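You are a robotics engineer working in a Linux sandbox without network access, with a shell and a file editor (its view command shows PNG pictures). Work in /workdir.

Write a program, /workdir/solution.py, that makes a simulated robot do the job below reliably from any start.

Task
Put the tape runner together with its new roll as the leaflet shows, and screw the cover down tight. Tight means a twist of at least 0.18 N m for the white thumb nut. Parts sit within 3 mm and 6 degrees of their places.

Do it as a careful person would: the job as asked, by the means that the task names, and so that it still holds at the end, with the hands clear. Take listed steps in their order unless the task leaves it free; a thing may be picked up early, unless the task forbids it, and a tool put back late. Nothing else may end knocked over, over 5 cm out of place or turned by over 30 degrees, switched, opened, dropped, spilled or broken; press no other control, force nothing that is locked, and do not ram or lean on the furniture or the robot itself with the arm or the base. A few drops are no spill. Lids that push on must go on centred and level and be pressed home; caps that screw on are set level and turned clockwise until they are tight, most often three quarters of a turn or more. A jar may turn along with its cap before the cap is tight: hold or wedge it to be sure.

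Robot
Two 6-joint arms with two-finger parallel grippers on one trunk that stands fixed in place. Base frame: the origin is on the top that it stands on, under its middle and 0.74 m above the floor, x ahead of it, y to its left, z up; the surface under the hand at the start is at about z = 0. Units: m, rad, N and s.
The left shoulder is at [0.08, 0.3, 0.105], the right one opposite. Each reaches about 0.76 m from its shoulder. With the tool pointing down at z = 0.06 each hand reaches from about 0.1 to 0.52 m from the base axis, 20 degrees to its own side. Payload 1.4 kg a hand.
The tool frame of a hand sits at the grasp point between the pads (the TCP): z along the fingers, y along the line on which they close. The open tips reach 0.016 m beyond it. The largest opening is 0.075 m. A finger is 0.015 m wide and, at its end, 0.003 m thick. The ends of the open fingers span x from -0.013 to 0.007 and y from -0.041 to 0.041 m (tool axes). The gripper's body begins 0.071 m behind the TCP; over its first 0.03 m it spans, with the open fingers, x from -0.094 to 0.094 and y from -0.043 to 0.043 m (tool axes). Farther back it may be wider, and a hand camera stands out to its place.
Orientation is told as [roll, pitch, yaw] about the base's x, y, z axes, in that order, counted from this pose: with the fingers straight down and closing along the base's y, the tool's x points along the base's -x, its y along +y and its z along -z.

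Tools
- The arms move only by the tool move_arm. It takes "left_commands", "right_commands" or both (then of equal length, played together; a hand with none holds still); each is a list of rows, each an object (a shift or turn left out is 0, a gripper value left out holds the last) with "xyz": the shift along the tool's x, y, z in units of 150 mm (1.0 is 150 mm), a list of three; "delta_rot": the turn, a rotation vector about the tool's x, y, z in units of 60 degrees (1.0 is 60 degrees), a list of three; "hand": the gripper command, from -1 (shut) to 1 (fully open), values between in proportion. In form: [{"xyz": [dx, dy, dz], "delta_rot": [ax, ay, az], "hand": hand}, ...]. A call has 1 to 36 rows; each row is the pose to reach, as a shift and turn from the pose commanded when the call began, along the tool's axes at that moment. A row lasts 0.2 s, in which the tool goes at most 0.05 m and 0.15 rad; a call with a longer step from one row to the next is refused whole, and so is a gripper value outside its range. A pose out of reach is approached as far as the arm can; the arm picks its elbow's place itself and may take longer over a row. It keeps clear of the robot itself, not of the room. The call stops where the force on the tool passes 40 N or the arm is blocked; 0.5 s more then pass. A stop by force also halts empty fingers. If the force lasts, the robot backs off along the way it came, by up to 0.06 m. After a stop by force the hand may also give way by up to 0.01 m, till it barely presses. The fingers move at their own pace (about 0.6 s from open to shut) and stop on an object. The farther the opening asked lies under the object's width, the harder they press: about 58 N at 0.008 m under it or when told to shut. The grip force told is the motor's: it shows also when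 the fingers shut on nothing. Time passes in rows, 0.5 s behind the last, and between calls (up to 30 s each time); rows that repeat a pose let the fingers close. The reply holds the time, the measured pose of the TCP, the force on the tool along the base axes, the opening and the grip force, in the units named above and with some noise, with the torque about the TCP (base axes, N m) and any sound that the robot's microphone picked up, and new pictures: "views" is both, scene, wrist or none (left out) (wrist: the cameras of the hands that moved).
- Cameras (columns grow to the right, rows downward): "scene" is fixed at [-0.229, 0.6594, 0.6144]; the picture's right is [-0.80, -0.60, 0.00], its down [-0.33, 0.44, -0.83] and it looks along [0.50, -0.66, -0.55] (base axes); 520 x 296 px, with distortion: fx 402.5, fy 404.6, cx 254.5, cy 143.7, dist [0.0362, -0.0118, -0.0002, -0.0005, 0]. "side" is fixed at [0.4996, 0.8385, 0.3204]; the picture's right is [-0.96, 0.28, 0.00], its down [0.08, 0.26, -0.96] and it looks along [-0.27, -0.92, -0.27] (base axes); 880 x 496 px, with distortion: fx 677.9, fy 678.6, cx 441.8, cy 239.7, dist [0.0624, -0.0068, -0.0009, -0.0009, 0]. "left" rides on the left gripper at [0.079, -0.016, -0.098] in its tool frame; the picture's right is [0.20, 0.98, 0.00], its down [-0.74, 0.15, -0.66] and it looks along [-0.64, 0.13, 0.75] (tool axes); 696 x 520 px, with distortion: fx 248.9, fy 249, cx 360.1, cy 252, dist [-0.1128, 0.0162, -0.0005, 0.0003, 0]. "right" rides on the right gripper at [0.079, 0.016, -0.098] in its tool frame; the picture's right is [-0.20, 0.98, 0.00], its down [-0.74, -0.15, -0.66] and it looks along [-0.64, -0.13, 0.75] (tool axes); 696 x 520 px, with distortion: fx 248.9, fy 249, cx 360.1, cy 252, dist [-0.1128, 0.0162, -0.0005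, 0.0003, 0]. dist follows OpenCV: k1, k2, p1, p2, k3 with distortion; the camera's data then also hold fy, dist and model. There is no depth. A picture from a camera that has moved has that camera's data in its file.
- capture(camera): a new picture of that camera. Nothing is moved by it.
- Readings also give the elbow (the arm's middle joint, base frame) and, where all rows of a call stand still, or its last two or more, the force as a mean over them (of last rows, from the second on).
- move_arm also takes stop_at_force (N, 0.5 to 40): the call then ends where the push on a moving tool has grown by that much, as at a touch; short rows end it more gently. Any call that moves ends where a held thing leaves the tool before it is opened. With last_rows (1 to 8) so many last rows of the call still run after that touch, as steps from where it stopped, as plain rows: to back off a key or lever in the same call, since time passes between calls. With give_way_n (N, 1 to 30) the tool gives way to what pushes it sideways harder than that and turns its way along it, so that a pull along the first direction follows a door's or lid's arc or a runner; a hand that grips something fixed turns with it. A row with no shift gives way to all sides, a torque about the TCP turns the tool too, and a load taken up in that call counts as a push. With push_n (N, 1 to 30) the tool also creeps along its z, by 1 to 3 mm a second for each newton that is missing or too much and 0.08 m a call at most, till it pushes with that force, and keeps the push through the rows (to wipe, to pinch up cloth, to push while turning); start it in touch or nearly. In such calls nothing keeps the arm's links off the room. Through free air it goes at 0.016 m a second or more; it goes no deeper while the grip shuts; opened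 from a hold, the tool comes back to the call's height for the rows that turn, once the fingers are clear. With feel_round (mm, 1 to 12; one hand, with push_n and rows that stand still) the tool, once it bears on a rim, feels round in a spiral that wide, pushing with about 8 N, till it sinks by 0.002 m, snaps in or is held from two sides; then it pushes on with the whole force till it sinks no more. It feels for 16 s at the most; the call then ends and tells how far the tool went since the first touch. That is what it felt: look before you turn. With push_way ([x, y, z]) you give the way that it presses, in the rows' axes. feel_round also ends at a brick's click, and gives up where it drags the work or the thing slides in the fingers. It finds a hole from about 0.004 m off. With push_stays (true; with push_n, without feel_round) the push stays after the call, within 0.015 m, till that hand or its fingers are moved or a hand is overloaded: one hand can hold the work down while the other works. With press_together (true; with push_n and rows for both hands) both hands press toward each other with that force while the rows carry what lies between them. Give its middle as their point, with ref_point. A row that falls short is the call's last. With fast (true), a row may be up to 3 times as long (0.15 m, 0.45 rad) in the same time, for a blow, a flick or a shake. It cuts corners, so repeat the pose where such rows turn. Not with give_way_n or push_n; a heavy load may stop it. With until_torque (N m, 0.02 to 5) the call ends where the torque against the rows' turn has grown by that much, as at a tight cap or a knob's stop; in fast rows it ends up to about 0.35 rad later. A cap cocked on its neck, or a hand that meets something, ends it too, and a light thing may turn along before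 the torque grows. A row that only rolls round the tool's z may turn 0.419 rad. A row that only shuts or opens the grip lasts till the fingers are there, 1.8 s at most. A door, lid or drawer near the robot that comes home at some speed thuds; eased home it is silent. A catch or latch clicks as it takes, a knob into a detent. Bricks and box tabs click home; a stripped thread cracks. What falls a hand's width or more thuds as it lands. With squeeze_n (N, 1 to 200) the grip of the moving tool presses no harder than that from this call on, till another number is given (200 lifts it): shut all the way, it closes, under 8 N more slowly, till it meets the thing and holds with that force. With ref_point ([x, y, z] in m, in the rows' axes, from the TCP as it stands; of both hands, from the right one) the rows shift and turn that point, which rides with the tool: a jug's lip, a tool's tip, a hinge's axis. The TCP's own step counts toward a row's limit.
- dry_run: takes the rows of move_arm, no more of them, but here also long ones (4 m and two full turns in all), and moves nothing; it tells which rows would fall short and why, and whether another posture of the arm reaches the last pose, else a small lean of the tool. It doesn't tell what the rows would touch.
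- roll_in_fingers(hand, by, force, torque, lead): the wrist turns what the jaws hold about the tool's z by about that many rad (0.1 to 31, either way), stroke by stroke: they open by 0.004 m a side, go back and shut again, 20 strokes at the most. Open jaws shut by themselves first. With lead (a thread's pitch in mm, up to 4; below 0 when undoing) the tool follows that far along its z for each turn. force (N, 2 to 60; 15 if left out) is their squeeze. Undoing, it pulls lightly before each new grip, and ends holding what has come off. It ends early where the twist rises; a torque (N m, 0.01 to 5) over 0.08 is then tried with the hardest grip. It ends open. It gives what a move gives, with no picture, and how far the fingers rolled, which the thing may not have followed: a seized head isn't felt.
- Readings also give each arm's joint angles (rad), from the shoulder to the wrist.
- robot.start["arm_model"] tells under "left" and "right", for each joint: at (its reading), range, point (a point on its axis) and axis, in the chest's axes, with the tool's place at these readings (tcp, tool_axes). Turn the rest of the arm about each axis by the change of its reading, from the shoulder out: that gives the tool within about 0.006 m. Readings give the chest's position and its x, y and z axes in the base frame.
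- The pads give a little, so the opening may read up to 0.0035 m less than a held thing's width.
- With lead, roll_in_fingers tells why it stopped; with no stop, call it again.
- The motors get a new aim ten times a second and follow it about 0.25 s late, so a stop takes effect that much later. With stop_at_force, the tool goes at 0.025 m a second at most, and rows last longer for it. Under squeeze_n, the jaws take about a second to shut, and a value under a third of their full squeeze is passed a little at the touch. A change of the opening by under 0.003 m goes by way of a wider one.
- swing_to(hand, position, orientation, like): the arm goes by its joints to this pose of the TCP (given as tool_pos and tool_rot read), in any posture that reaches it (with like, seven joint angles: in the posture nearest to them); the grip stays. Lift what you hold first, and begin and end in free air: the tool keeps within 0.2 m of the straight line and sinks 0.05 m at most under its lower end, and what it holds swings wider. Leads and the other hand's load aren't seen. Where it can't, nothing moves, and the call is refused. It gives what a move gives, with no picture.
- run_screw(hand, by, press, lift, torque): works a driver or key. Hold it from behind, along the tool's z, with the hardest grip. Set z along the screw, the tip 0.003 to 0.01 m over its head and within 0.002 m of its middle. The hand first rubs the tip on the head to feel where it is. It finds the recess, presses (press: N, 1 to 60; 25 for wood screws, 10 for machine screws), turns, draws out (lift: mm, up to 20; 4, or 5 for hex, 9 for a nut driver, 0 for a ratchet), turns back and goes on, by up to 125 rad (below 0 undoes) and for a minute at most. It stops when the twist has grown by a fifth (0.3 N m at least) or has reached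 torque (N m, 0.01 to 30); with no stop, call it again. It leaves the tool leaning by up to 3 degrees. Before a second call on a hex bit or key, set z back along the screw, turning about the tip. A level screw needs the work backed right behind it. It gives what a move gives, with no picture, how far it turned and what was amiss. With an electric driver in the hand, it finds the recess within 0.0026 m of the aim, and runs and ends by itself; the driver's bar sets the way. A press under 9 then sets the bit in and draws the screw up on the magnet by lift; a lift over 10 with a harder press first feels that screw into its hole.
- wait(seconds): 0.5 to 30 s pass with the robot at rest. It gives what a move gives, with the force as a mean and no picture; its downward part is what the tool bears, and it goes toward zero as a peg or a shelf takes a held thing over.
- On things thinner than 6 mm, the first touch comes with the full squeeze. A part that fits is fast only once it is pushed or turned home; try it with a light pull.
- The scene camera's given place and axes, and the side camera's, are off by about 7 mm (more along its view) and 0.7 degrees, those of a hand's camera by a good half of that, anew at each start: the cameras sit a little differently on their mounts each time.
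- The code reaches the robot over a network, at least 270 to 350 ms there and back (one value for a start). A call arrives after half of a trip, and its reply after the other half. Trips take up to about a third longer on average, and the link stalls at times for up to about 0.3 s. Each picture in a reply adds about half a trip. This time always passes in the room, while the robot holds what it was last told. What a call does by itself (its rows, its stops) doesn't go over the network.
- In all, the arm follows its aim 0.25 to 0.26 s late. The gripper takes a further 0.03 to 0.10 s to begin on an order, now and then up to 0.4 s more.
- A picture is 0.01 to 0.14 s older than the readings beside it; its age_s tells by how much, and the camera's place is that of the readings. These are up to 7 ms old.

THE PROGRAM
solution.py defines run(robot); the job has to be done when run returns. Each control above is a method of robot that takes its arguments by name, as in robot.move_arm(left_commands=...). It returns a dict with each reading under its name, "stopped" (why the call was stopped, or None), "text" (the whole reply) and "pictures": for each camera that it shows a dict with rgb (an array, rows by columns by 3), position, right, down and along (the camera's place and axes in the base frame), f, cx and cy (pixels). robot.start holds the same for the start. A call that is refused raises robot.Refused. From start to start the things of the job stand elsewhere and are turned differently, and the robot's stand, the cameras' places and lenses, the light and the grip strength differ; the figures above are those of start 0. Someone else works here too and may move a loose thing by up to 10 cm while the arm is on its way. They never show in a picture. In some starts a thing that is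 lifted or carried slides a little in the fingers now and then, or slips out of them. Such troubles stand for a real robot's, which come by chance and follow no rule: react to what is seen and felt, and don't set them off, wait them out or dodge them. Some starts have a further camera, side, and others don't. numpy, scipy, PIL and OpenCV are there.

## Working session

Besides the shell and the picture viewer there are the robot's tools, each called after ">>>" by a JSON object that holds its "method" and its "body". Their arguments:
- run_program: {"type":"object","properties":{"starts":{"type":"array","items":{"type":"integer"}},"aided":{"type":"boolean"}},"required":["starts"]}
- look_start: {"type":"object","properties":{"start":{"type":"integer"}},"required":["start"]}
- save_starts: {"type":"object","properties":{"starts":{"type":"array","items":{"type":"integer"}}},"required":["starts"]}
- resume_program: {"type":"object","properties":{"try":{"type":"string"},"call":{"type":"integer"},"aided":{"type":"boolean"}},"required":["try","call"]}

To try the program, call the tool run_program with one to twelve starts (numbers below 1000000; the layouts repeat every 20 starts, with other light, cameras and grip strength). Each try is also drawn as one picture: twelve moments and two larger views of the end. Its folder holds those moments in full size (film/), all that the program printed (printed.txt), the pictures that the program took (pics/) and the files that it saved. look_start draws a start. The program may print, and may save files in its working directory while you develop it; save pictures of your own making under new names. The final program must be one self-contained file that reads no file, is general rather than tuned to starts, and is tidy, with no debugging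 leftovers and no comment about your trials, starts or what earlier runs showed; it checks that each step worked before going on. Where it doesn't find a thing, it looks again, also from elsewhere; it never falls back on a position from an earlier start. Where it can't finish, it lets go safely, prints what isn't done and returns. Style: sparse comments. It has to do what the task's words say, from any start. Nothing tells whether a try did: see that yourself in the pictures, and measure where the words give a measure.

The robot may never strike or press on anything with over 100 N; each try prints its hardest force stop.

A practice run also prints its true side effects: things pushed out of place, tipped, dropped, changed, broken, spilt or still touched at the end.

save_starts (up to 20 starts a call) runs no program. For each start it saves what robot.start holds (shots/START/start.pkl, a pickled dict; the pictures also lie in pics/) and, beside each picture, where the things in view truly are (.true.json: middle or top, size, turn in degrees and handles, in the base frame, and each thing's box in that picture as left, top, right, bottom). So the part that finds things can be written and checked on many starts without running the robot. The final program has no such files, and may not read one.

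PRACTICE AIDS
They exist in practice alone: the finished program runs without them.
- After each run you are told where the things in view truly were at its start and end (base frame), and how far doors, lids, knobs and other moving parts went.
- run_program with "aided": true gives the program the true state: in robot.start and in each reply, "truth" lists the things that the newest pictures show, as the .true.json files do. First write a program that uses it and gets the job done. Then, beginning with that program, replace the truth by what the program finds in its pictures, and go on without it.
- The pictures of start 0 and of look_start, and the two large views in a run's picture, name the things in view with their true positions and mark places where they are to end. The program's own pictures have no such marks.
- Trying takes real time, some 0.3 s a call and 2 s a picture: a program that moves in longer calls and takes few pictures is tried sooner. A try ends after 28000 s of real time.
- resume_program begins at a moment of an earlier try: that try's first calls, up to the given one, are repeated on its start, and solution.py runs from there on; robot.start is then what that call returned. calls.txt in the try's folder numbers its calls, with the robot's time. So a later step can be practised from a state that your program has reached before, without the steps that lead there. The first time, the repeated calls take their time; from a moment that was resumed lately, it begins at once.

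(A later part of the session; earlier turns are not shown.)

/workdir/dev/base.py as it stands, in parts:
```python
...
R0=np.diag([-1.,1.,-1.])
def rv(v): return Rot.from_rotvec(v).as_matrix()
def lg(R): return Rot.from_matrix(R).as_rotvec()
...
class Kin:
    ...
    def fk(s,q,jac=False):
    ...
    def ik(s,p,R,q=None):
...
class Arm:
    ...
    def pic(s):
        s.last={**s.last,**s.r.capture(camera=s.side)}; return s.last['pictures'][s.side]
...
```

View /tmp/a.png

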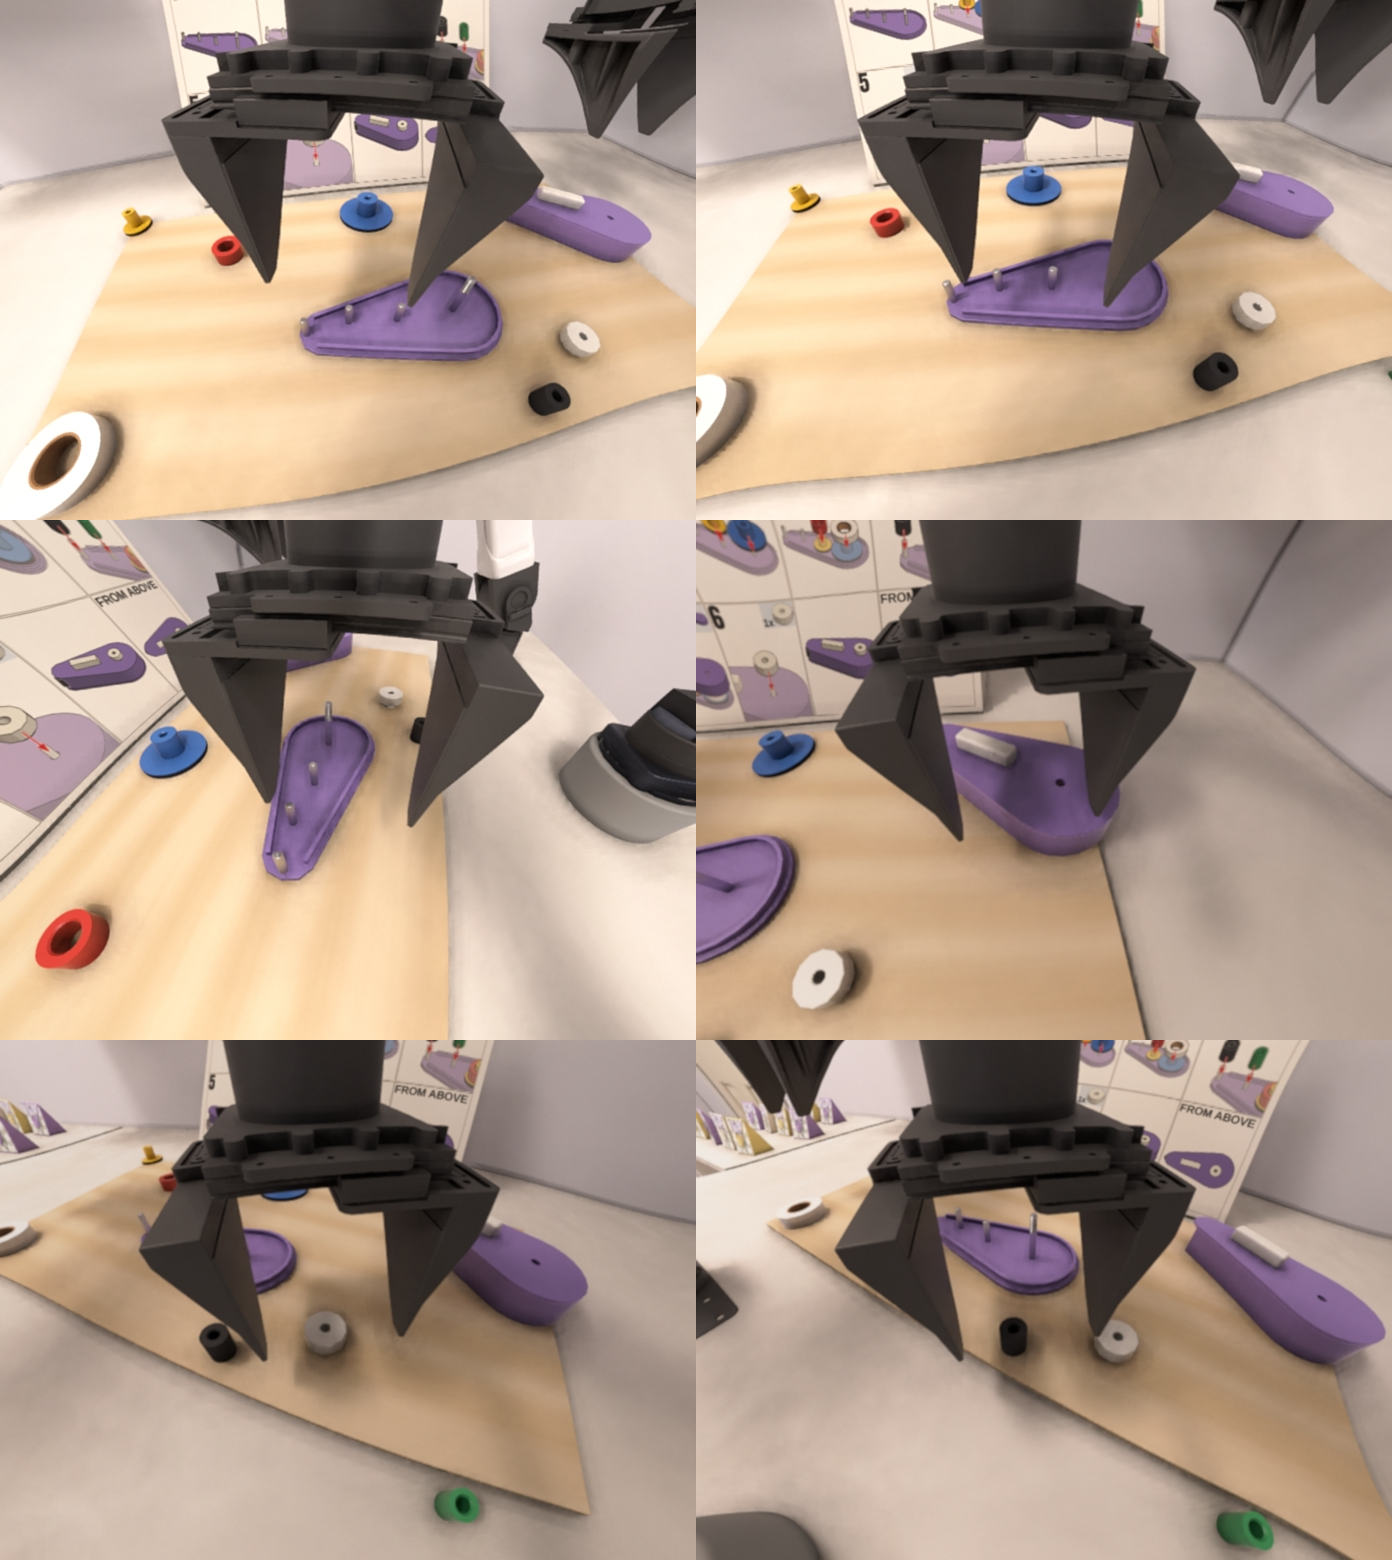

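View /tmp/b.png

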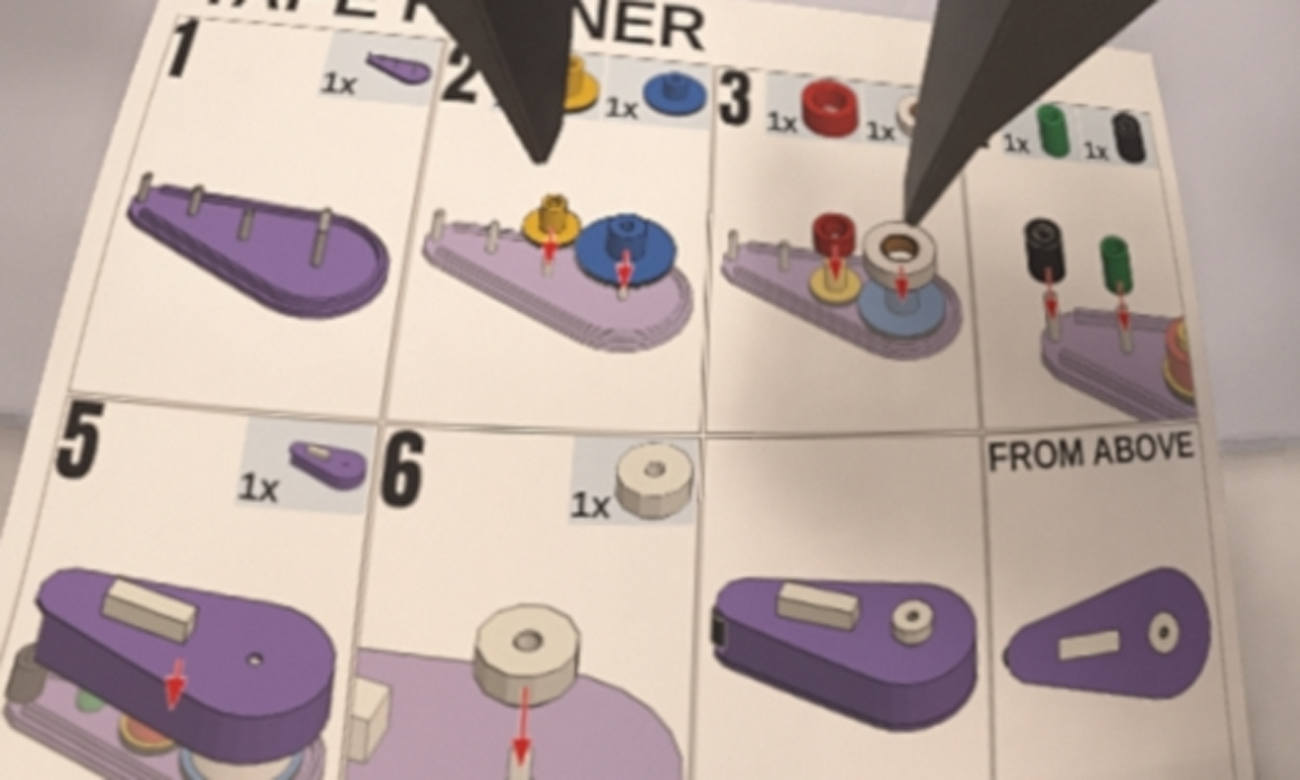

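```bash
cd /workdir/runs/003_start0/pics; python3 -c "
import cv2,numpy as np
f=lambda n:cv2.rotate(cv2.imread(n),cv2.ROTATE_180)
z=lambda a,s:cv2.resize(a,None,fx=s,fy=s,interpolation=cv2.INTER_CUBIC)
a=z(f('021_left.png')[170:370,240:400],4); b=z(f('018_left.png')[220:345,240:490],4); c=z(f('038_right.png')[160:235,230:480],4)
cv2.imwrite('/tmp/a.png',np.hstack([a,np.vstack([b,c])]))
"; cd ..; python3 -c "
import pickle
l=pickle.load(open('log.pkl','rb'))
print(l[7]['truth']); print(l[7][\"left joints allow a turn about the tool's z of\"])
for o in l: print(o['left_wrist_force'],o['left_torque'],o['right_wrist_force'],o['right_torque'])
"
```

```text
[{'name': 'tape runner case', 'centre': [0.28, 0.048, 0.033], 'size': [0.175, 0.088, 0.049], 'yaw': -90.0, 'tilt': 0, 'foot_top_z': [0.008, 0.057]}, {'name': 'large drive wheel', 'centre': [0.424, 0.046, 0.021], 'size': [0.064, 0.064, 0.025], 'yaw': -133.0, 'tilt': 0, 'foot_top_z': [0.008, 0.033]}, {'name': 'small drive wheel', 'centre': [0.459, 0.333, 0.021], 'size': [0.036, 0.036, 0.025], 'yaw': -79.0, 'tilt': 0, 'foot_top_z': [0.008, 0.033]}, {'name': 'new tape roll', 'centre': [0.21, 0.296, 0.016], 'size': [0.054, 0.054, 0.015], 'yaw': 146.0, 'tilt': 0, 'foot_top_z': [0.008, 0.023]}, {'name': 'red winding spool', 'centre': [0.384, 0.203, 0.016], 'size': [0.03, 0.03, 0.015], 'yaw': -56.0, 'tilt': 0, 'foot_top_z': [0.008, 0.023]}, {'name': 'black nose roller', 'centre': [0.195, -0.03, 0.018], 'size': [0.018, 0.018, 0.02], 'yaw': 76.0, 'tilt': 0, 'foot_top_z': [0.008, 0.028]}, {'name': 'green guide roller', 'centre': [0.16, -0.185, 0.01], 'size': [0.014, 0.014, 0.02], 'yaw': -94.0, 'tilt': 0, 'foot_top_z': [0.0, 0.02]}, {'name': 'tape runner cover', 'centre': [0.366, -0.196, 0.031], 'size': [0.175, 0.088, 0.045], 'yaw':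 -122.0, 'tilt': 0, 'foot_top_z': [0.008, 0.053]}, {'name': 'white thumb nut', 'centre': [0.229, -0.09, 0.015], 'size': [0.028, 0.028, 0.014], 'yaw': 99.0, 'tilt': 0, 'foot_top_z': [0.008, 0.022]}, {'name': 'runner project board', 'centre': [0.32, 0.04, 0.004], 'size': [0.6, 0.29, 0.008], 'yaw': -90.0, 'tilt': 0, 'foot_top_z': [0.0, 0.008]}, {'name': 'leaflet', 'centre': [0.586, 0.045, 0.133], 'size': [0.42, 0.193, 0.265], 'yaw': -90.0, 'tilt': 0, 'foot_top_z': [0.0, 0.265]}]
[2.618, -1.571]
[1.0, -0.6, 1.1] [0.0, -0.03, -0.05] [-0.3, 0.8, 0.4] [0.0, -0.02, -0.02]
[-1.9, 1.1, -1.7] [0.02, 0.0, -0.02] [0.2, -0.3, 0.0] [0.01, 0.0, -0.02]
[-3.5, 3.2, -2.8] [-0.05, -0.02, -0.06] [-0.5, -0.3, 0.3] [-0.01, 0.0, -0.01]
[0.6, -0.9, -1.1] [-0.02, -0.02, 0.04] [-0.2, -1.0, 0.9] [0.03, -0.02, -0.02]
[-3.3, 2.5, -2.3] [-0.03, 0.03, -0.04] [0.1, 0.5, -0.1] [0.0, -0.02, -0.01]
[1.9, -0.9, 0.7] [0.03, -0.03, 0.01] [-0.4, 0.1, 0.1] [-0.02, -0.01, -0.01]
[0.2, -0.6, 0.9] [0.02, 0.02, 0.01] [1.0, -0.3, 0.2] [0.02, 0.04, -0.03]
[-0.2, 0.5, 1.8] [0.02, 0.01, 0.01] [0.3, 1.1, 0.3] [0.0, -0.02, 0.02]
[2.0, -1.9, -0.3] [0.03, -0.02, 0.0] [1.4, -0.4, 1.0] [-0.01, -0.02, -0.02]
[-1.0, -0.2, -1.2] [0.03, -0.02, -0.01] [-0.2, -0.2, 0.0] [0.02, -0.02, -0.02]
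[-0.9, -0.3, -1.6] [0.02, 0.01, -0.01] [1.1, 0.2, -0.6] [0.03, 0.02, 0.01]
[-1.7, 0.3, -0.8] [0.02, -0.03, -0.01] [-2.7, -1.4, -3.4] [0.06, -0.07, 0.02]
[-0.7, -0.1, -0.3] [0.01, 0.0, 0.01] [2.0, 0.8, 0.3] [-0.03, 0.0, 0.0]
[-1.1, 0.0, -0.4] [0.01, 0.0, -0.02] [1.3, -0.9, 0.3] [0.0, 0.02, 0.03]
[-0.5, -0.2, 0.0] [0.03, 0.02, 0.0] [-1.7, -2.2, 0.5] [-0.06, 0.03, -0.01]
[-0.3, 0.4, -1.0] [0.04, 0.0, -0.03] [-1.0, -2.4, -1.4] [0.02, -0.02, 0.03]
```

View /tmp/a.png

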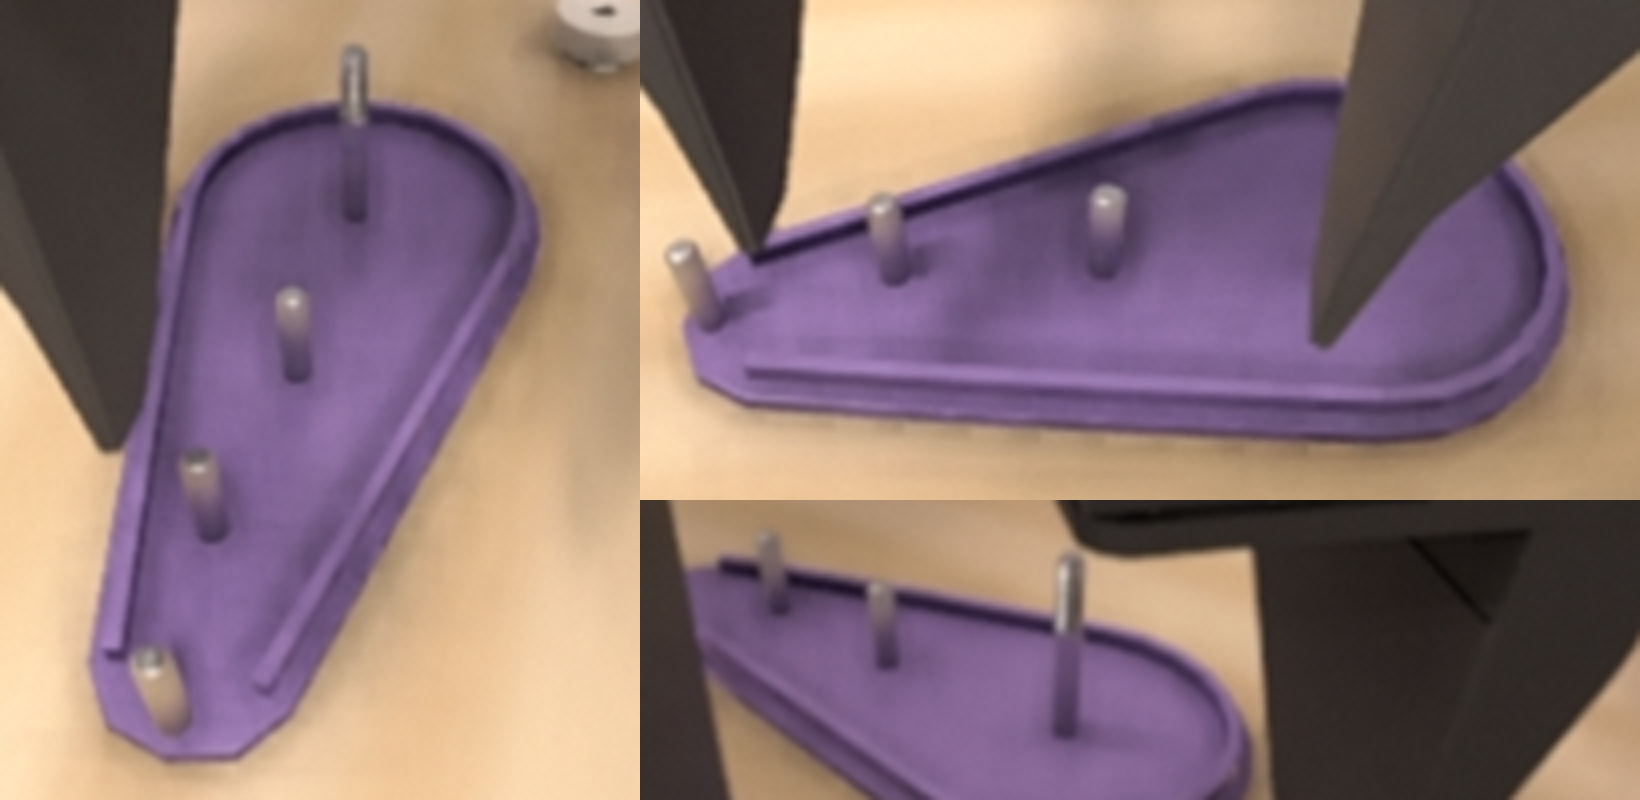

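```bash
cd /workdir/dev && cat >> base.py <<'E'
def pose(yaw,pitch,roll=0): return rv([0,0,np.radians(yaw)])@rv([0,np.radians(pitch),0])@rv([np.radians(roll),0,0])@R0
def jgo(A,pts,hand=None,**kw):
    """joint-space path through poses; False if out of reach"""
    q=np.array(A.last[A.side+'_joint angles']);p0,R0_=A.k.fk(q);path=[];off=A.p-p0
    for p,R in pts:
        q2,e=A.k.ik(np.array(p),R,q)
        if e>2e-3: q2,e=A.k.ik(np.array(p),R)
        if e>2e-3: print('unreachable',np.round(p,3),round(e,4));return False
        pa,Ra=A.k.fk(q);n=int(max(np.linalg.norm(p-pa)/.03,np.abs(q2-q).sum()/.16,np.abs(q2-q).max()/.1))+1
        path+=[A.k.fk(q+(q2-q)*(i+1)/n) for i in range(n)];q=q2
    while path:
        seg,path=path[:34],path[34:]
        rows=[dict(xyz=(A.R.T@(p-A.p)/.15).tolist(),delta_rot=(lg(A.R.T@R)/(np.pi/3)).tolist()) for p,R in seg]
        if hand is not None:
            for r in rows: r['hand']=hand
        A.rows(rows+[rows[-1]],**kw)
    return True
def lift(A,z=.12):
    p=A.p.copy();p[2]=max(z,p[2])
    q,e=A.k.ik(p,A.R,A.last[A.side+'_joint angles']);return A.k.fk(q)
def hop(A,p,R,z=.12,**kw):
    p=np.array(p,float)
    q,e=A.k.ik(p,R)
    if e>2e-3: print('unreachable',p);return False
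    q,e=A.k.ik(np.r_[p[:2],max(z,p[2])],R,q)
    return jgo(A,[lift(A,z),A.k.fk(q),(p,R)],**kw)
def truth(robot,name):
    return [t for t in robot.start['truth'] if name in t['name']][0]
E
cat > x2.py <<'E'
def run(robot):
    L=Arm(robot,'left');Rr=Arm(robot,'right');log=[]
    def shot(A,tgt,yaw,pitch,back,h,tag):
        R=pose(yaw,pitch);f=np.array([np.cos(np.radians(yaw)),np.sin(np.radians(yaw)),0])
        cam=np.array([tgt[0],tgt[1],h])-back*f
        p=cam-R@np.array([.079,0,-.098])
        if p[2]<.078: print('low',tag,yaw,pitch,p);return
        if hop(A,p,R,z=.11):
            A.pic();log.append(dict(A.last,tag=tag,side=A.side));print(len(log)-1,tag,A.side,yaw,pitch,p.round(3))
    c=[.28,.048]
    jgo(Rr,[([.25,-.3,.13],pose(0,0))])
    for yaw,pitch,back,h in [(-45,0,.05,.18),(-45,-20,.08,.145),(-45,-40,.1,.11),(0,-30,.08,.13),(45,-10,.06,.165),(60,20,.02,.2),(-90,-30,.1,.13),(-140,-20,.07,.15),(-140,20,.02,.2),(-90,-60,.14,.07),(-30,-60,.1,.07)]:
        shot(L,c,yaw,pitch,back,h,'case')
    hop(L,[.27,.07,.085],pose(-30,0))
    for ax in range(3):
        for step in [.001]*5+[-.001]*6+[.0005]*6:
            d=np.zeros(3);d[ax]=step;p=L.p
            L.rows([dict(xyz=(L.R.T@d/.15).tolist())]*2)
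            print(ax,step,((L.p-p)*1000).round(1),L.last['left_tool_rot'],L.last['left_wrist_force'])
            if ax==1: L.pic();log.append(dict(L.last,tag='step',side='left'))
    jgo(L,[([.25,.3,.13],pose(0,0))])
    for yaw,pitch,back,h in [(45,-10,.06,.165),(90,-30,.1,.13),(140,-20,.07,.15),(150,20,.02,.2),(0,-50,.1,.09)]:
        shot(Rr,c,yaw,pitch,back,h,'case')
    c=[.366,-.196]
    for yaw,pitch,back,h in [(0,0,.04,.19),(0,-30,.09,.14),(-60,-20,.07,.16),(70,-20,.07,.16),(100,25,.0,.22),(-90,25,0,.22),(-100,-40,.14,.11),(60,-55,.15,.08)]:
        shot(Rr,c,yaw,pitch,back,h,'cover')
    pickle.dump(log,open('log.pkl','wb'))
E
cat base.py x2.py > ../solution.py
```

```text
(no output)
```

>>> {"method": "run_program", "body": {"starts": [0], "aided": true}}

```text
start 0: the program ran to its end; ended at 213 s after 117 calls; force stops 0; side effects: none; picture: runs/004_start0/film.png
truly, at the start (base frame, m): tape runner case middle [0.28, 0.048, 0.033], turned -90.0 degrees; large drive wheel middle [0.424, 0.046, 0.021], turned -133.0 degrees; small drive wheel middle [0.459, 0.333, 0.021], turned -79.0 degrees; new tape roll middle [0.21, 0.296, 0.016], turned 146.0 degrees; red winding spool middle [0.384, 0.203, 0.016], turned -56.0 degrees; black nose roller middle [0.195, -0.03, 0.018], turned 76.0 degrees; green guide roller middle [0.16, -0.185, 0.01], turned -94.0 degrees; tape runner cover middle [0.366, -0.196, 0.031], turned -122.0 degrees; white thumb nut middle [0.229, -0.09, 0.015], turned 99.0 degrees; runner project board middle [0.32, 0.04, 0.004], turned -90.0 degrees; leaflet middle [0.586, 0.045, 0.133], turned -90.0 degrees
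truly, at the end (base frame, m): tape runner case middle [0.28, 0.048, 0.033], turned -90.0 degrees; large drive wheel middle [0.393, 0.094, 0.021], turned -133.0 degrees; small drive wheel middle [0.459, 0.333, 0.021], turned -79.0 degrees; new tape roll middle [0.21, 0.296, 0.016], turned 146.0 degrees; red winding spool middle [0.384, 0.203, 0.016], turned -56.0 degrees; black nose roller middle [0.195, -0.03, 0.018], turned 76.0 degrees; green guide roller middle [0.16, -0.185, 0.01], turned -94.0 degrees; tape runner cover middle [0.366, -0.196, 0.031], turned -122.0 degrees; white thumb nut middle [0.229, -0.09, 0.015], turned 99.0 degrees; runner project board middle [0.32, 0.04, 0.004], turned -90.0 degrees; leaflet middle [0.586, 0.045, 0.133], turned -90.0 degrees
0.004, -0.515] [1.4, -1.9, 1.2]
1 -0.001 [ 0.  -0.5  0.3] [0.005, -0.005, -0.517] [-0.7, 0.4, -1.3]
1 -0.001 [ 0.  -1.2  0.5] [0.004, -0.009, -0.517] [-1.1, 2.3, -0.5]
1 -0.001 [ 0.2 -1.2  0.5] [0.003, -0.01, -0.52] [-1.0, 1.7, -0.3]
1 -0.001 [0.1 0.  0. ] [0.003, -0.01, -0.52] [-1.4, 1.7, -0.3]
1 -0.001 [-0.3 -1.5  0.2] [0.003, -0.01, -0.524] [-0.9, 2.3, -0.7]
1 -0.001 [ 0.4 -1.2 -0.1] [0.003, -0.01, -0.524] [-1.7, 1.2, -1.0]
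1 0.0005 [ 0.  -0.1  0.1] [0.003, -0.01, -0.524] [-1.4, 1.2, 0.1]
1 0.0005 [-0.1  0.9 -0.5] [0.003, -0.009, -0.524] [0.2, 1.6, 0.4]
1 0.0005 [ 0.  -0.1  0. ] [0.003, -0.009, -0.524] [-0.4, 0.5, 0.6]
1 0.0005 [-0.5  0.8 -0.4] [0.005, -0.005, -0.522] [-0.1, 0.1, -1.1]
1 0.0005 [ 0.1 -0.1  0.1] [0.003, -0.007, -0.522] [0.7, 0.5, -0.3]
1 0.0005 [0.2 1.  0.4] [0.003, -0.007, -0.52] [0.9, -1.3, 1.0]
2 0.001 [-0.1 -0.1  0.1] [0.003, -0.007, -0.52] [0.2, 0.1, -1.6]
2 0.001 [ 0.  -0.4  0.8] [0.003, -0.007, -0.52] [0.2, 0.0, -1.5]
2 0.001 [0.3 0.5 1.5] [0.003, -0.009, -0.52] [1.4, -1.7, -0.2]
2 0.001 [0.1 0.9 0.7] [0.003, -0.007, -0.518] [1.0, -1.2, -0.7]
2 0.001 [-0.4 -0.4  0.5] [0.003, -0.007, -0.518] [-0.4, 0.5, -0.8]
2 -0.001 [-0.1 -0.2  0. ] [0.003, -0.007, -0.52] [0.3, 0.4, -0.5]
2 -0.001 [ 0.  -0.2 -0.1] [0.003, -0.007, -0.52] [0.3, -1.6, 0.4]
2 -0.001 [-0.3  0.2 -0.6] [0.003, -0.007, -0.52] [0.9, -0.3, 0.0]
2 -0.001 [-0.2 -0.3 -1.5] [0.003, -0.007, -0.52] [0.8, -1.1, 0.0]
2 -0.001 [ 0.5  0.5 -1.1] [0.003, -0.007, -0.52] [0.9, -0.1, 1.1]
2 -0.001 [-0.1  0.  -0.1] [0.003, -0.007, -0.52] [1.0, 0.2, 0.9]
2 0.0005 [0. 0. 0.] [0.003, -0.005, -0.52] [-0.3, -1.1, 0.6]
2 0.0005 [0. 0. 0.] [0.003, -0.005, -0.52] [-0.5, -0.7, -0.3]
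2 0.0005 [-0.1 -0.2  0.1] [0.003, -0.005, -0.52] [-1.4, 1.2, -1.2]
2 0.0005 [0. 0. 0.] [0.003, -0.005, -0.52] [-1.0, 0.2, -0.6]
2 0.0005 [ 0.9 -0.2  1.1] [0.004, -0.009, -0.518] [-1.4, 0.8, -0.8]
2 0.0005 [-0.1 -0.2  0.1] [0.004, -0.009, -0.52] [-0.3, 0.8, -0.2]
28 case right 45 -10 [0.305 0.073 0.082]
29 case right 90 -30 [0.28  0.065 0.085]
30 case right 140 -20 [0.251 0.072 0.085]
31 case right 150 20 [0.262 0.058 0.081]
32 case right 0 -50 [0.306 0.048 0.088]
33 cover right 0 0 [ 0.405 -0.196  0.092]
34 cover right 0 -30 [ 0.393 -0.196  0.095]
35 cover right -60 -20 [ 0.385 -0.229  0.095]
36 cover right 70 -20 [ 0.379 -0.161  0.095]
37 cover right 100 25 [ 0.361 -0.166  0.098]
38 cover right -90 25 [ 0.366 -0.226  0.098]
unreachable [ 0.36886334 -0.17976121  0.08570787]
39 cover right 60 -55 [ 0.354 -0.217  0.089]
```

```bash
cd /workdir/runs/004_start0; head -40 printed.txt; python3 -c "
import pickle,cv2,numpy as np
l=pickle.load(open('log.pkl','rb'))
print([(i,round(o['t']),[t['centre'] for t in o['truth'] if 'large' in t['name']]) for i,o in enumerate(l) if i<13])
ims=[cv2.rotate(o['pictures'][o['side']]['rgb'][...,::-1],cv2.ROTATE_180) for o in l if o['tag']!='step']
ims=[cv2.resize(i,(348,260),interpolation=cv2.INTER_AREA) for i in ims]
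while len(ims)%5: ims.append(ims[0]*0)
cv2.imwrite('/tmp/a.png',np.vstack([np.hstack(ims[i:i+5]) for i in range(0,len(ims),5)]))
"
```

```text
0 case left -45 0 [0.301 0.027 0.082]
1 case left -45 -20 [0.3   0.028 0.08 ]
2 case left -45 -40 [0.297 0.031 0.086]
3 case left 0 -30 [0.317 0.048 0.085]
4 case left 45 -10 [0.305 0.073 0.082]
5 case left 60 20 [0.29  0.066 0.081]
6 case left -90 -30 [0.28  0.031 0.085]
7 case left -140 -20 [0.251 0.024 0.085]
8 case left -140 20 [0.264 0.035 0.081]
9 case left -90 -60 [0.28  0.064 0.089]
10 case left -30 -60 [0.301 0.036 0.089]
0 0.001 [ 0.5 -0.3 -0.3] [0.003, -0.009, -0.52] [-1.9, 1.6, -0.4]
0 0.001 [ 1.1 -0.4  0.4] [0.003, -0.011, -0.518] [-2.2, 1.2, -0.2]
0 0.001 [0.5 0.4 0. ] [0.003, -0.011, -0.516] [-1.4, 1.8, 0.1]
0 0.001 [0.5 0.1 0.2] [0.004, -0.01, -0.515] [-1.4, 0.0, -0.2]
0 0.001 [ 1.5 -0.5  0. ] [0.004, -0.01, -0.515] [-1.6, 2.4, -0.9]
0 -0.001 [-1.4  0.5 -0.9] [0.005, -0.007, -0.517] [0.8, 0.0, 0.7]
0 -0.001 [0. 0. 0.] [0.005, -0.007, -0.517] [1.0, -0.7, 0.1]
0 -0.001 [-1.5  0.2  0.2] [0.005, -0.007, -0.518] [1.4, -1.5, 0.2]
0 -0.001 [-0.4 -0.4  0. ] [0.005, -0.007, -0.52] [1.0, -1.2, 0.8]
0 -0.001 [-1.   0.7 -0.6] [0.005, -0.004, -0.521] [2.1, -1.9, 1.4]
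0 -0.001 [-1.5 -0.2  0.2] [0.005, -0.003, -0.524] [2.0, -1.8, 1.2]
0 0.0005 [-0.1  0.   0. ] [0.005, -0.003, -0.524] [1.8, -1.9, -0.4]
0 0.0005 [0.8 0.7 0.4] [0.005, -0.005, -0.522] [2.3, -1.5, -0.1]
0 0.0005 [ 0.  -0.1 -0.2] [0.005, -0.005, -0.522] [-1.1, 0.7, -0.9]
0 0.0005 [0. 0. 0.] [0.005, -0.005, -0.522] [-1.1, 0.0, 0.0]
0 0.0005 [0.5 0.5 0.2] [0.005, -0.005, -0.52] [-1.5, 0.9, -0.5]
0 0.0005 [ 1.4 -1.4  0.5] [0.004, -0.009, -0.52] [-1.6, 1.4, 0.1]
1 0.001 [-0.1  0.   0.1] [0.004, -0.009, -0.52] [-0.5, -0.6, -0.1]
1 0.001 [-0.1  1.6 -1.3] [0.005, -0.005, -0.516] [1.3, -2.0, 0.2]
1 0.001 [0.1 1.1 0.1] [0.005, -0.005, -0.515] [0.8, -1.6, 0.0]
1 0.001 [0.  1.6 0.2] [0.005, -0.004, -0.515] [-0.3, -0.5, -1.6]
1 0.001 [ 0.2  0.3 -0.3] [0.005, -0.004, -0.515] [1.4, -1.9, 1.2]
1 -0.001 [ 0.  -0.5  0.3] [0.005, -0.005, -0.517] [-0.7, 0.4, -1.3]
1 -0.001 [ 0.  -1.2  0.5] [0.004, -0.009, -0.517] [-1.1, 2.3, -0.5]
1 -0.001 [ 0.2 -1.2  0.5] [0.003, -0.01, -0.52] [-1.0, 1.7, -0.3]
1 -0.001 [0.1 0.  0. ] [0.003, -0.01, -0.52] [-1.4, 1.7, -0.3]
1 -0.001 [-0.3 -1.5  0.2] [0.003, -0.01, -0.524] [-0.9, 2.3, -0.7]
1 -0.001 [ 0.4 -1.2 -0.1] [0.003, -0.01, -0.524] [-1.7, 1.2, -1.0]
1 0.0005 [ 0.  -0.1  0.1] [0.003, -0.01, -0.524] [-1.4, 1.2, 0.1]
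[(0, 7, [[0.424, 0.046, 0.021]]), (1, 11, [[0.424, 0.046, 0.021]]), (2, 15, [[0.424, 0.046, 0.021]]), (3, 20, [[0.393, 0.094, 0.02]]), (4, 25, [[0.393, 0.094, 0.021]]), (5, 29, [[0.393, 0.094, 0.021]]), (6, 36, [[0.393, 0.094, 0.021]]), (7, 40, [[0.393, 0.094, 0.021]]), (8, 45, [[0.393, 0.094, 0.021]]), (9, 53, [[0.393, 0.094, 0.021]]), (10, 60, [[0.393, 0.094, 0.021]]), (11, 88, [[0.393, 0.094, 0.021]]), (12, 90, [[0.393, 0.094, 0.021]])]
```

View /tmp/a.png

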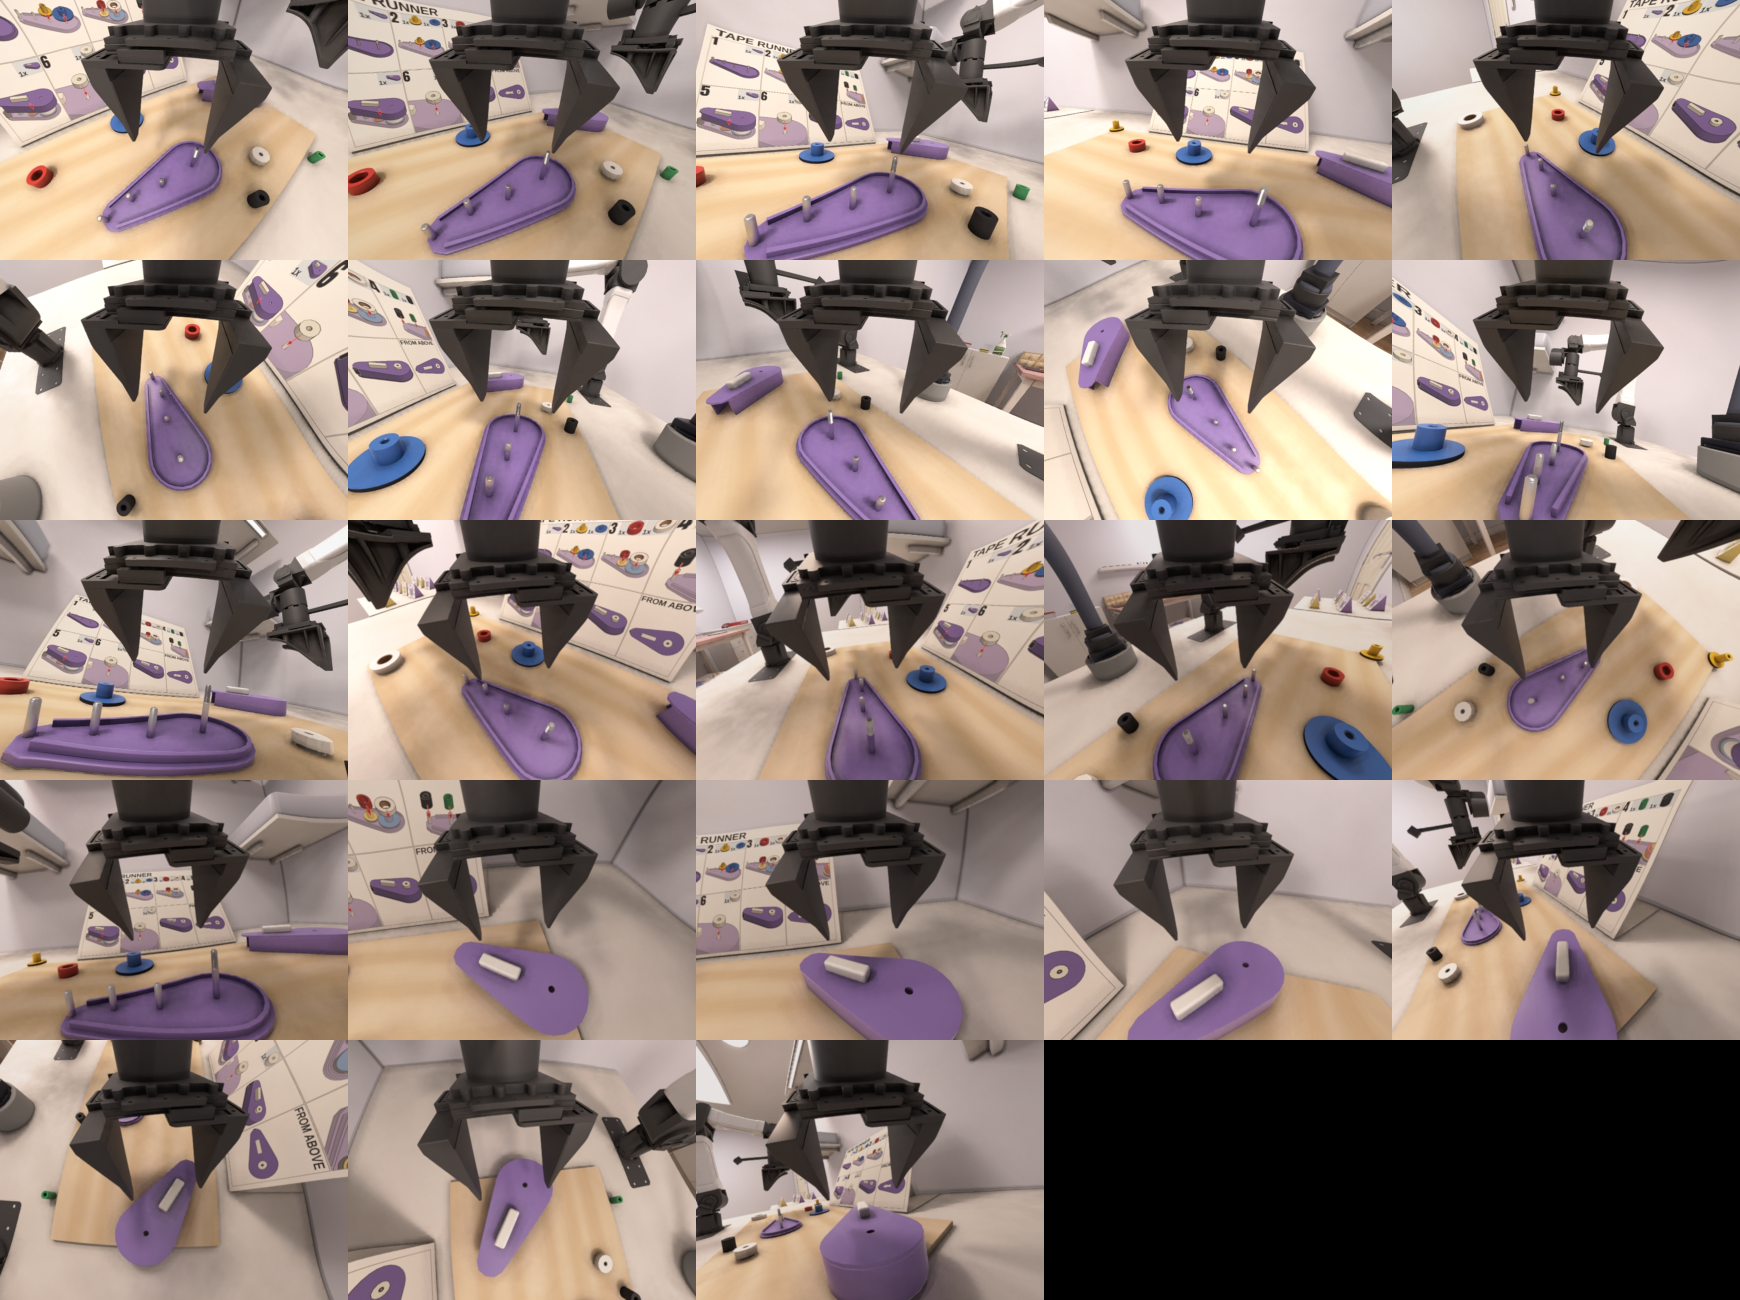

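```bash
cd /workdir/dev; cat > cam.py <<'E'
import numpy as np,cv2,pickle
class Cam:
    def __init__(s,pic):
        s.rgb=pic['rgb'];s.f=np.array([pic['f'],pic.get('fy',pic['f'])]);s.c=np.array([pic['cx'],pic['cy']]);s.d=np.array(pic['dist'],float)
        u,_,vt=np.linalg.svd(np.array([pic['right'],pic['down'],pic['along']]).T);s.R=u@vt;s.p=np.array(pic['position'],float)
    def pix(s,X):
        x=X[...,0]/X[...,2];y=X[...,1]/X[...,2];r=x*x+y*y;k1,k2,p1,p2,_=s.d;g=1+k1*r+k2*r*r
        return np.stack([x*g+2*p1*x*y+p2*(r+2*x*x),y*g+p1*(r+2*y*y)+2*p2*x*y],-1)*s.f+s.c
    def proj(s,X): return s.pix((np.asarray(X)-s.p)@s.R)
    def ray(s,uv):
        uv=np.asarray(uv,float);t=(uv-s.c)/s.f;x=t.copy()
        for i in range(30): x=x+t-(s.pix(np.concatenate([x,np.ones(x.shape[:-1]+(1,))],-1))-s.c)/s.f
        return np.concatenate([x,np.ones(x.shape[:-1]+(1,))],-1)
    def hit(s,uv,z):
        d=s.ray(uv)@s.R.T;return s.p+d*((z-s.p[2])/d[...,2:])
    def ortho(s,c,z,w,h,res):
        X,Y=np.meshgrid(np.arange(-w/2,w/2,res),np.arange(-h/2,h/2,res))
        P=np.stack([c[0]-Y,c[1]-X,0*X+z],-1);uv=s.proj(P).astype(np.float32)
        return cv2.remap(s.rgb,uv[...,0],uv[...,1],cv2.INTER_CUBIC)
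def load(run):
    import glob
    return pickle.load(open(glob.glob(f'/workdir/runs/{run:03d}_*/log.pkl')[0],'rb'))
def save(im,n='/tmp/a.png'): cv2.imwrite(n,np.ascontiguousarray(im[...,::-1]))
def zoom(a,s): return cv2.resize(a,None,fx=s,fy=s,interpolation=cv2.INTER_CUBIC)
E
python3 -c "
from cam import *
l=load(4);C=[Cam(o['pictures'][o['side']]) for o in l]
a=C[31].ortho([.28,.048],.012,.22,.12,.00025);b=C[5].ortho([.28,.048],.012,.22,.12,.00025)
c=zoom(C[10].rgb[::-1,::-1][320:520,0:540],3.26)
r=np.hstack([a,b]);save(np.vstack([r,c[:,:r.shape[1]]]))
"
```

```text
(no output)
```

View /tmp/a.png

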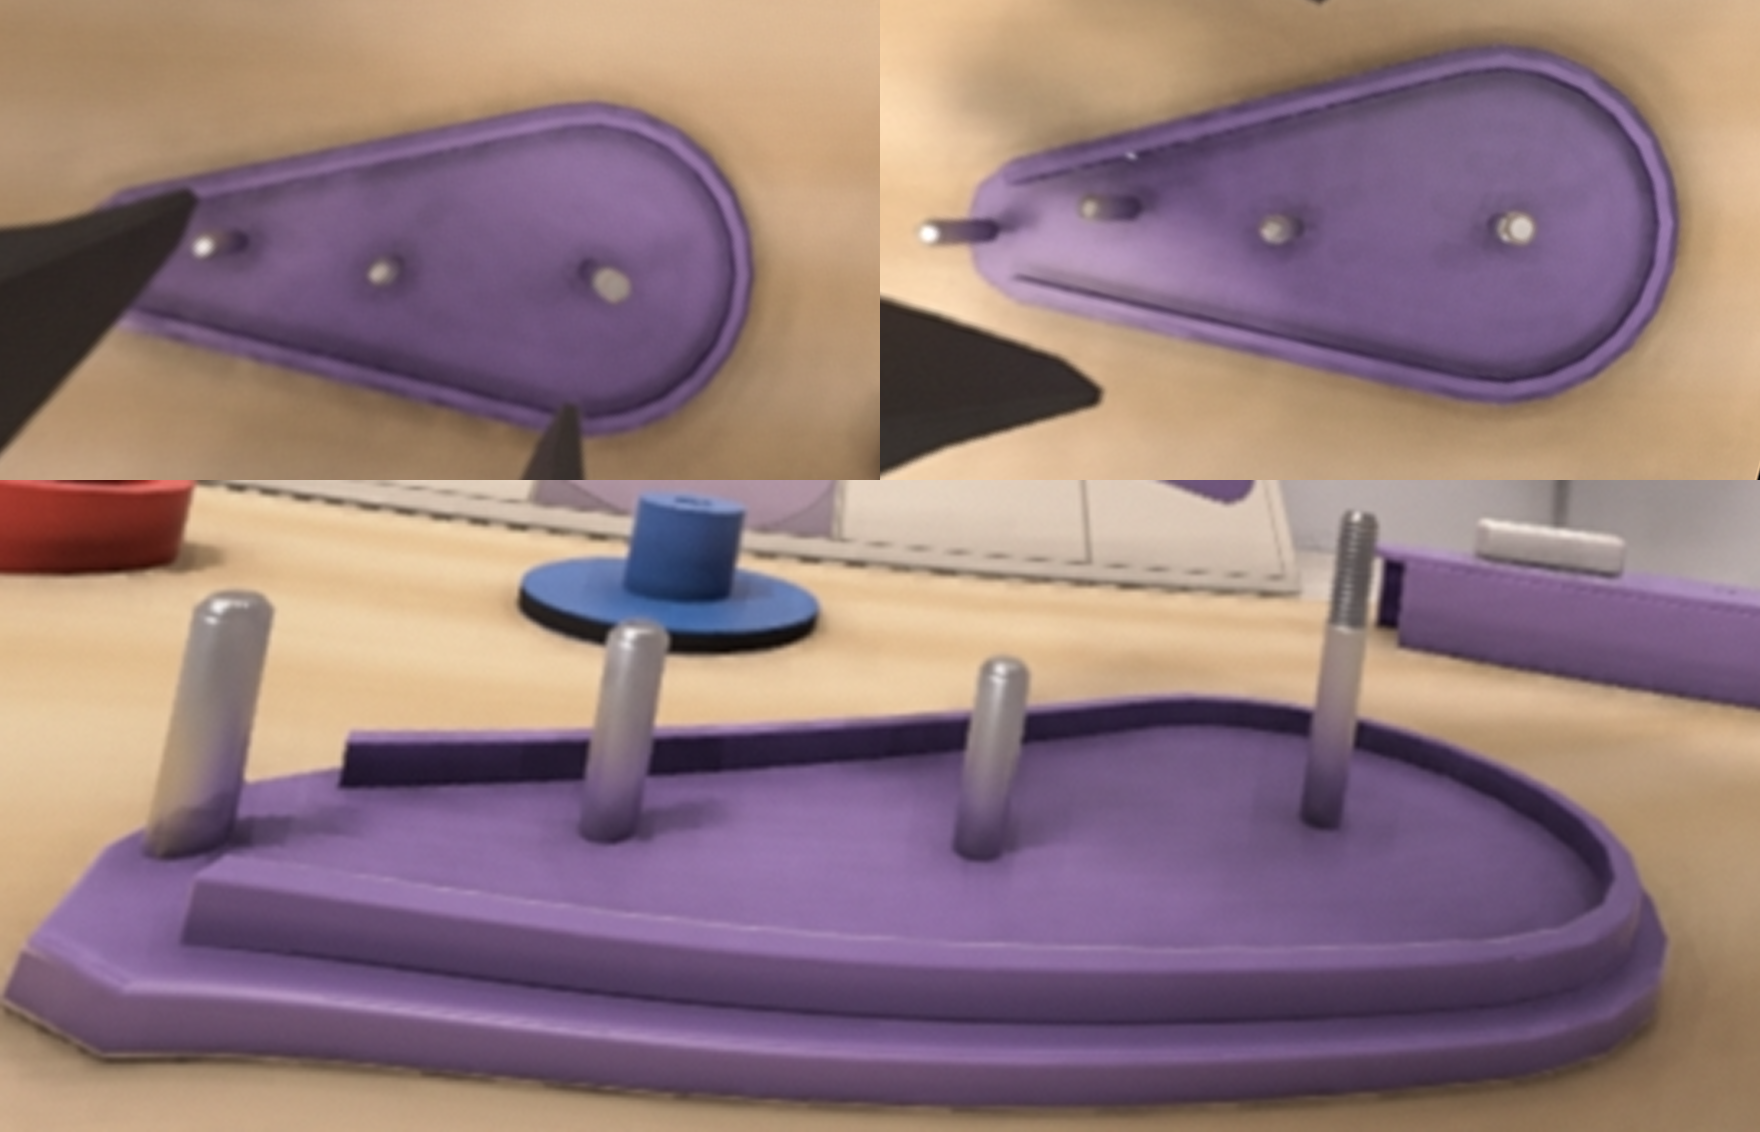

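```bash
cd /workdir/dev; cat > clk.py <<'E'
from cam import *
import sys
def grid(im,x0,y0,x1,y1,s,step=10):
    a=zoom(im[y0:y1,x0:x1],s).copy()
    for x in range((x0//step+1)*step,x1,step):
        X=int((x-x0+.5)*s);cv2.line(a,(X,0),(X,6),(255,0,0));
        if x%(2*step)==0: cv2.putText(a,str(x),(X-12,18),0,.4,(255,0,0))
    for y in range((y0//step+1)*step,y1,step):
        Y=int((y-y0+.5)*s);cv2.line(a,(0,Y),(6,Y),(255,0,0));
        if y%(2*step)==0: cv2.putText(a,str(y),(8,Y+4),0,.4,(255,0,0))
    return a
def tile(ims,n):
    h=max(i.shape[0] for i in ims);w=max(i.shape[1] for i in ims)
    ims=[np.pad(i,((0,h-i.shape[0]),(0,w-i.shape[1]),(0,0))) for i in ims]
    while len(ims)%n: ims.append(ims[0]*0)
    return np.vstack([np.hstack(ims[i:i+n]) for i in range(0,len(ims),n)])
E
python3 -c "
from clk import *
l=load(4);C=[Cam(o['pictures'][o['side']]) for o in l]
ims=[C[i].ortho([.28,.115],.012,.06,.06,.00012) for i in (0,1,8,2)]+[C[i].ortho([.28,.0],.012,.11,.11,.00022) for i in (5,31)]
save(tile(ims,3))
"
```

```text
(no output)
```

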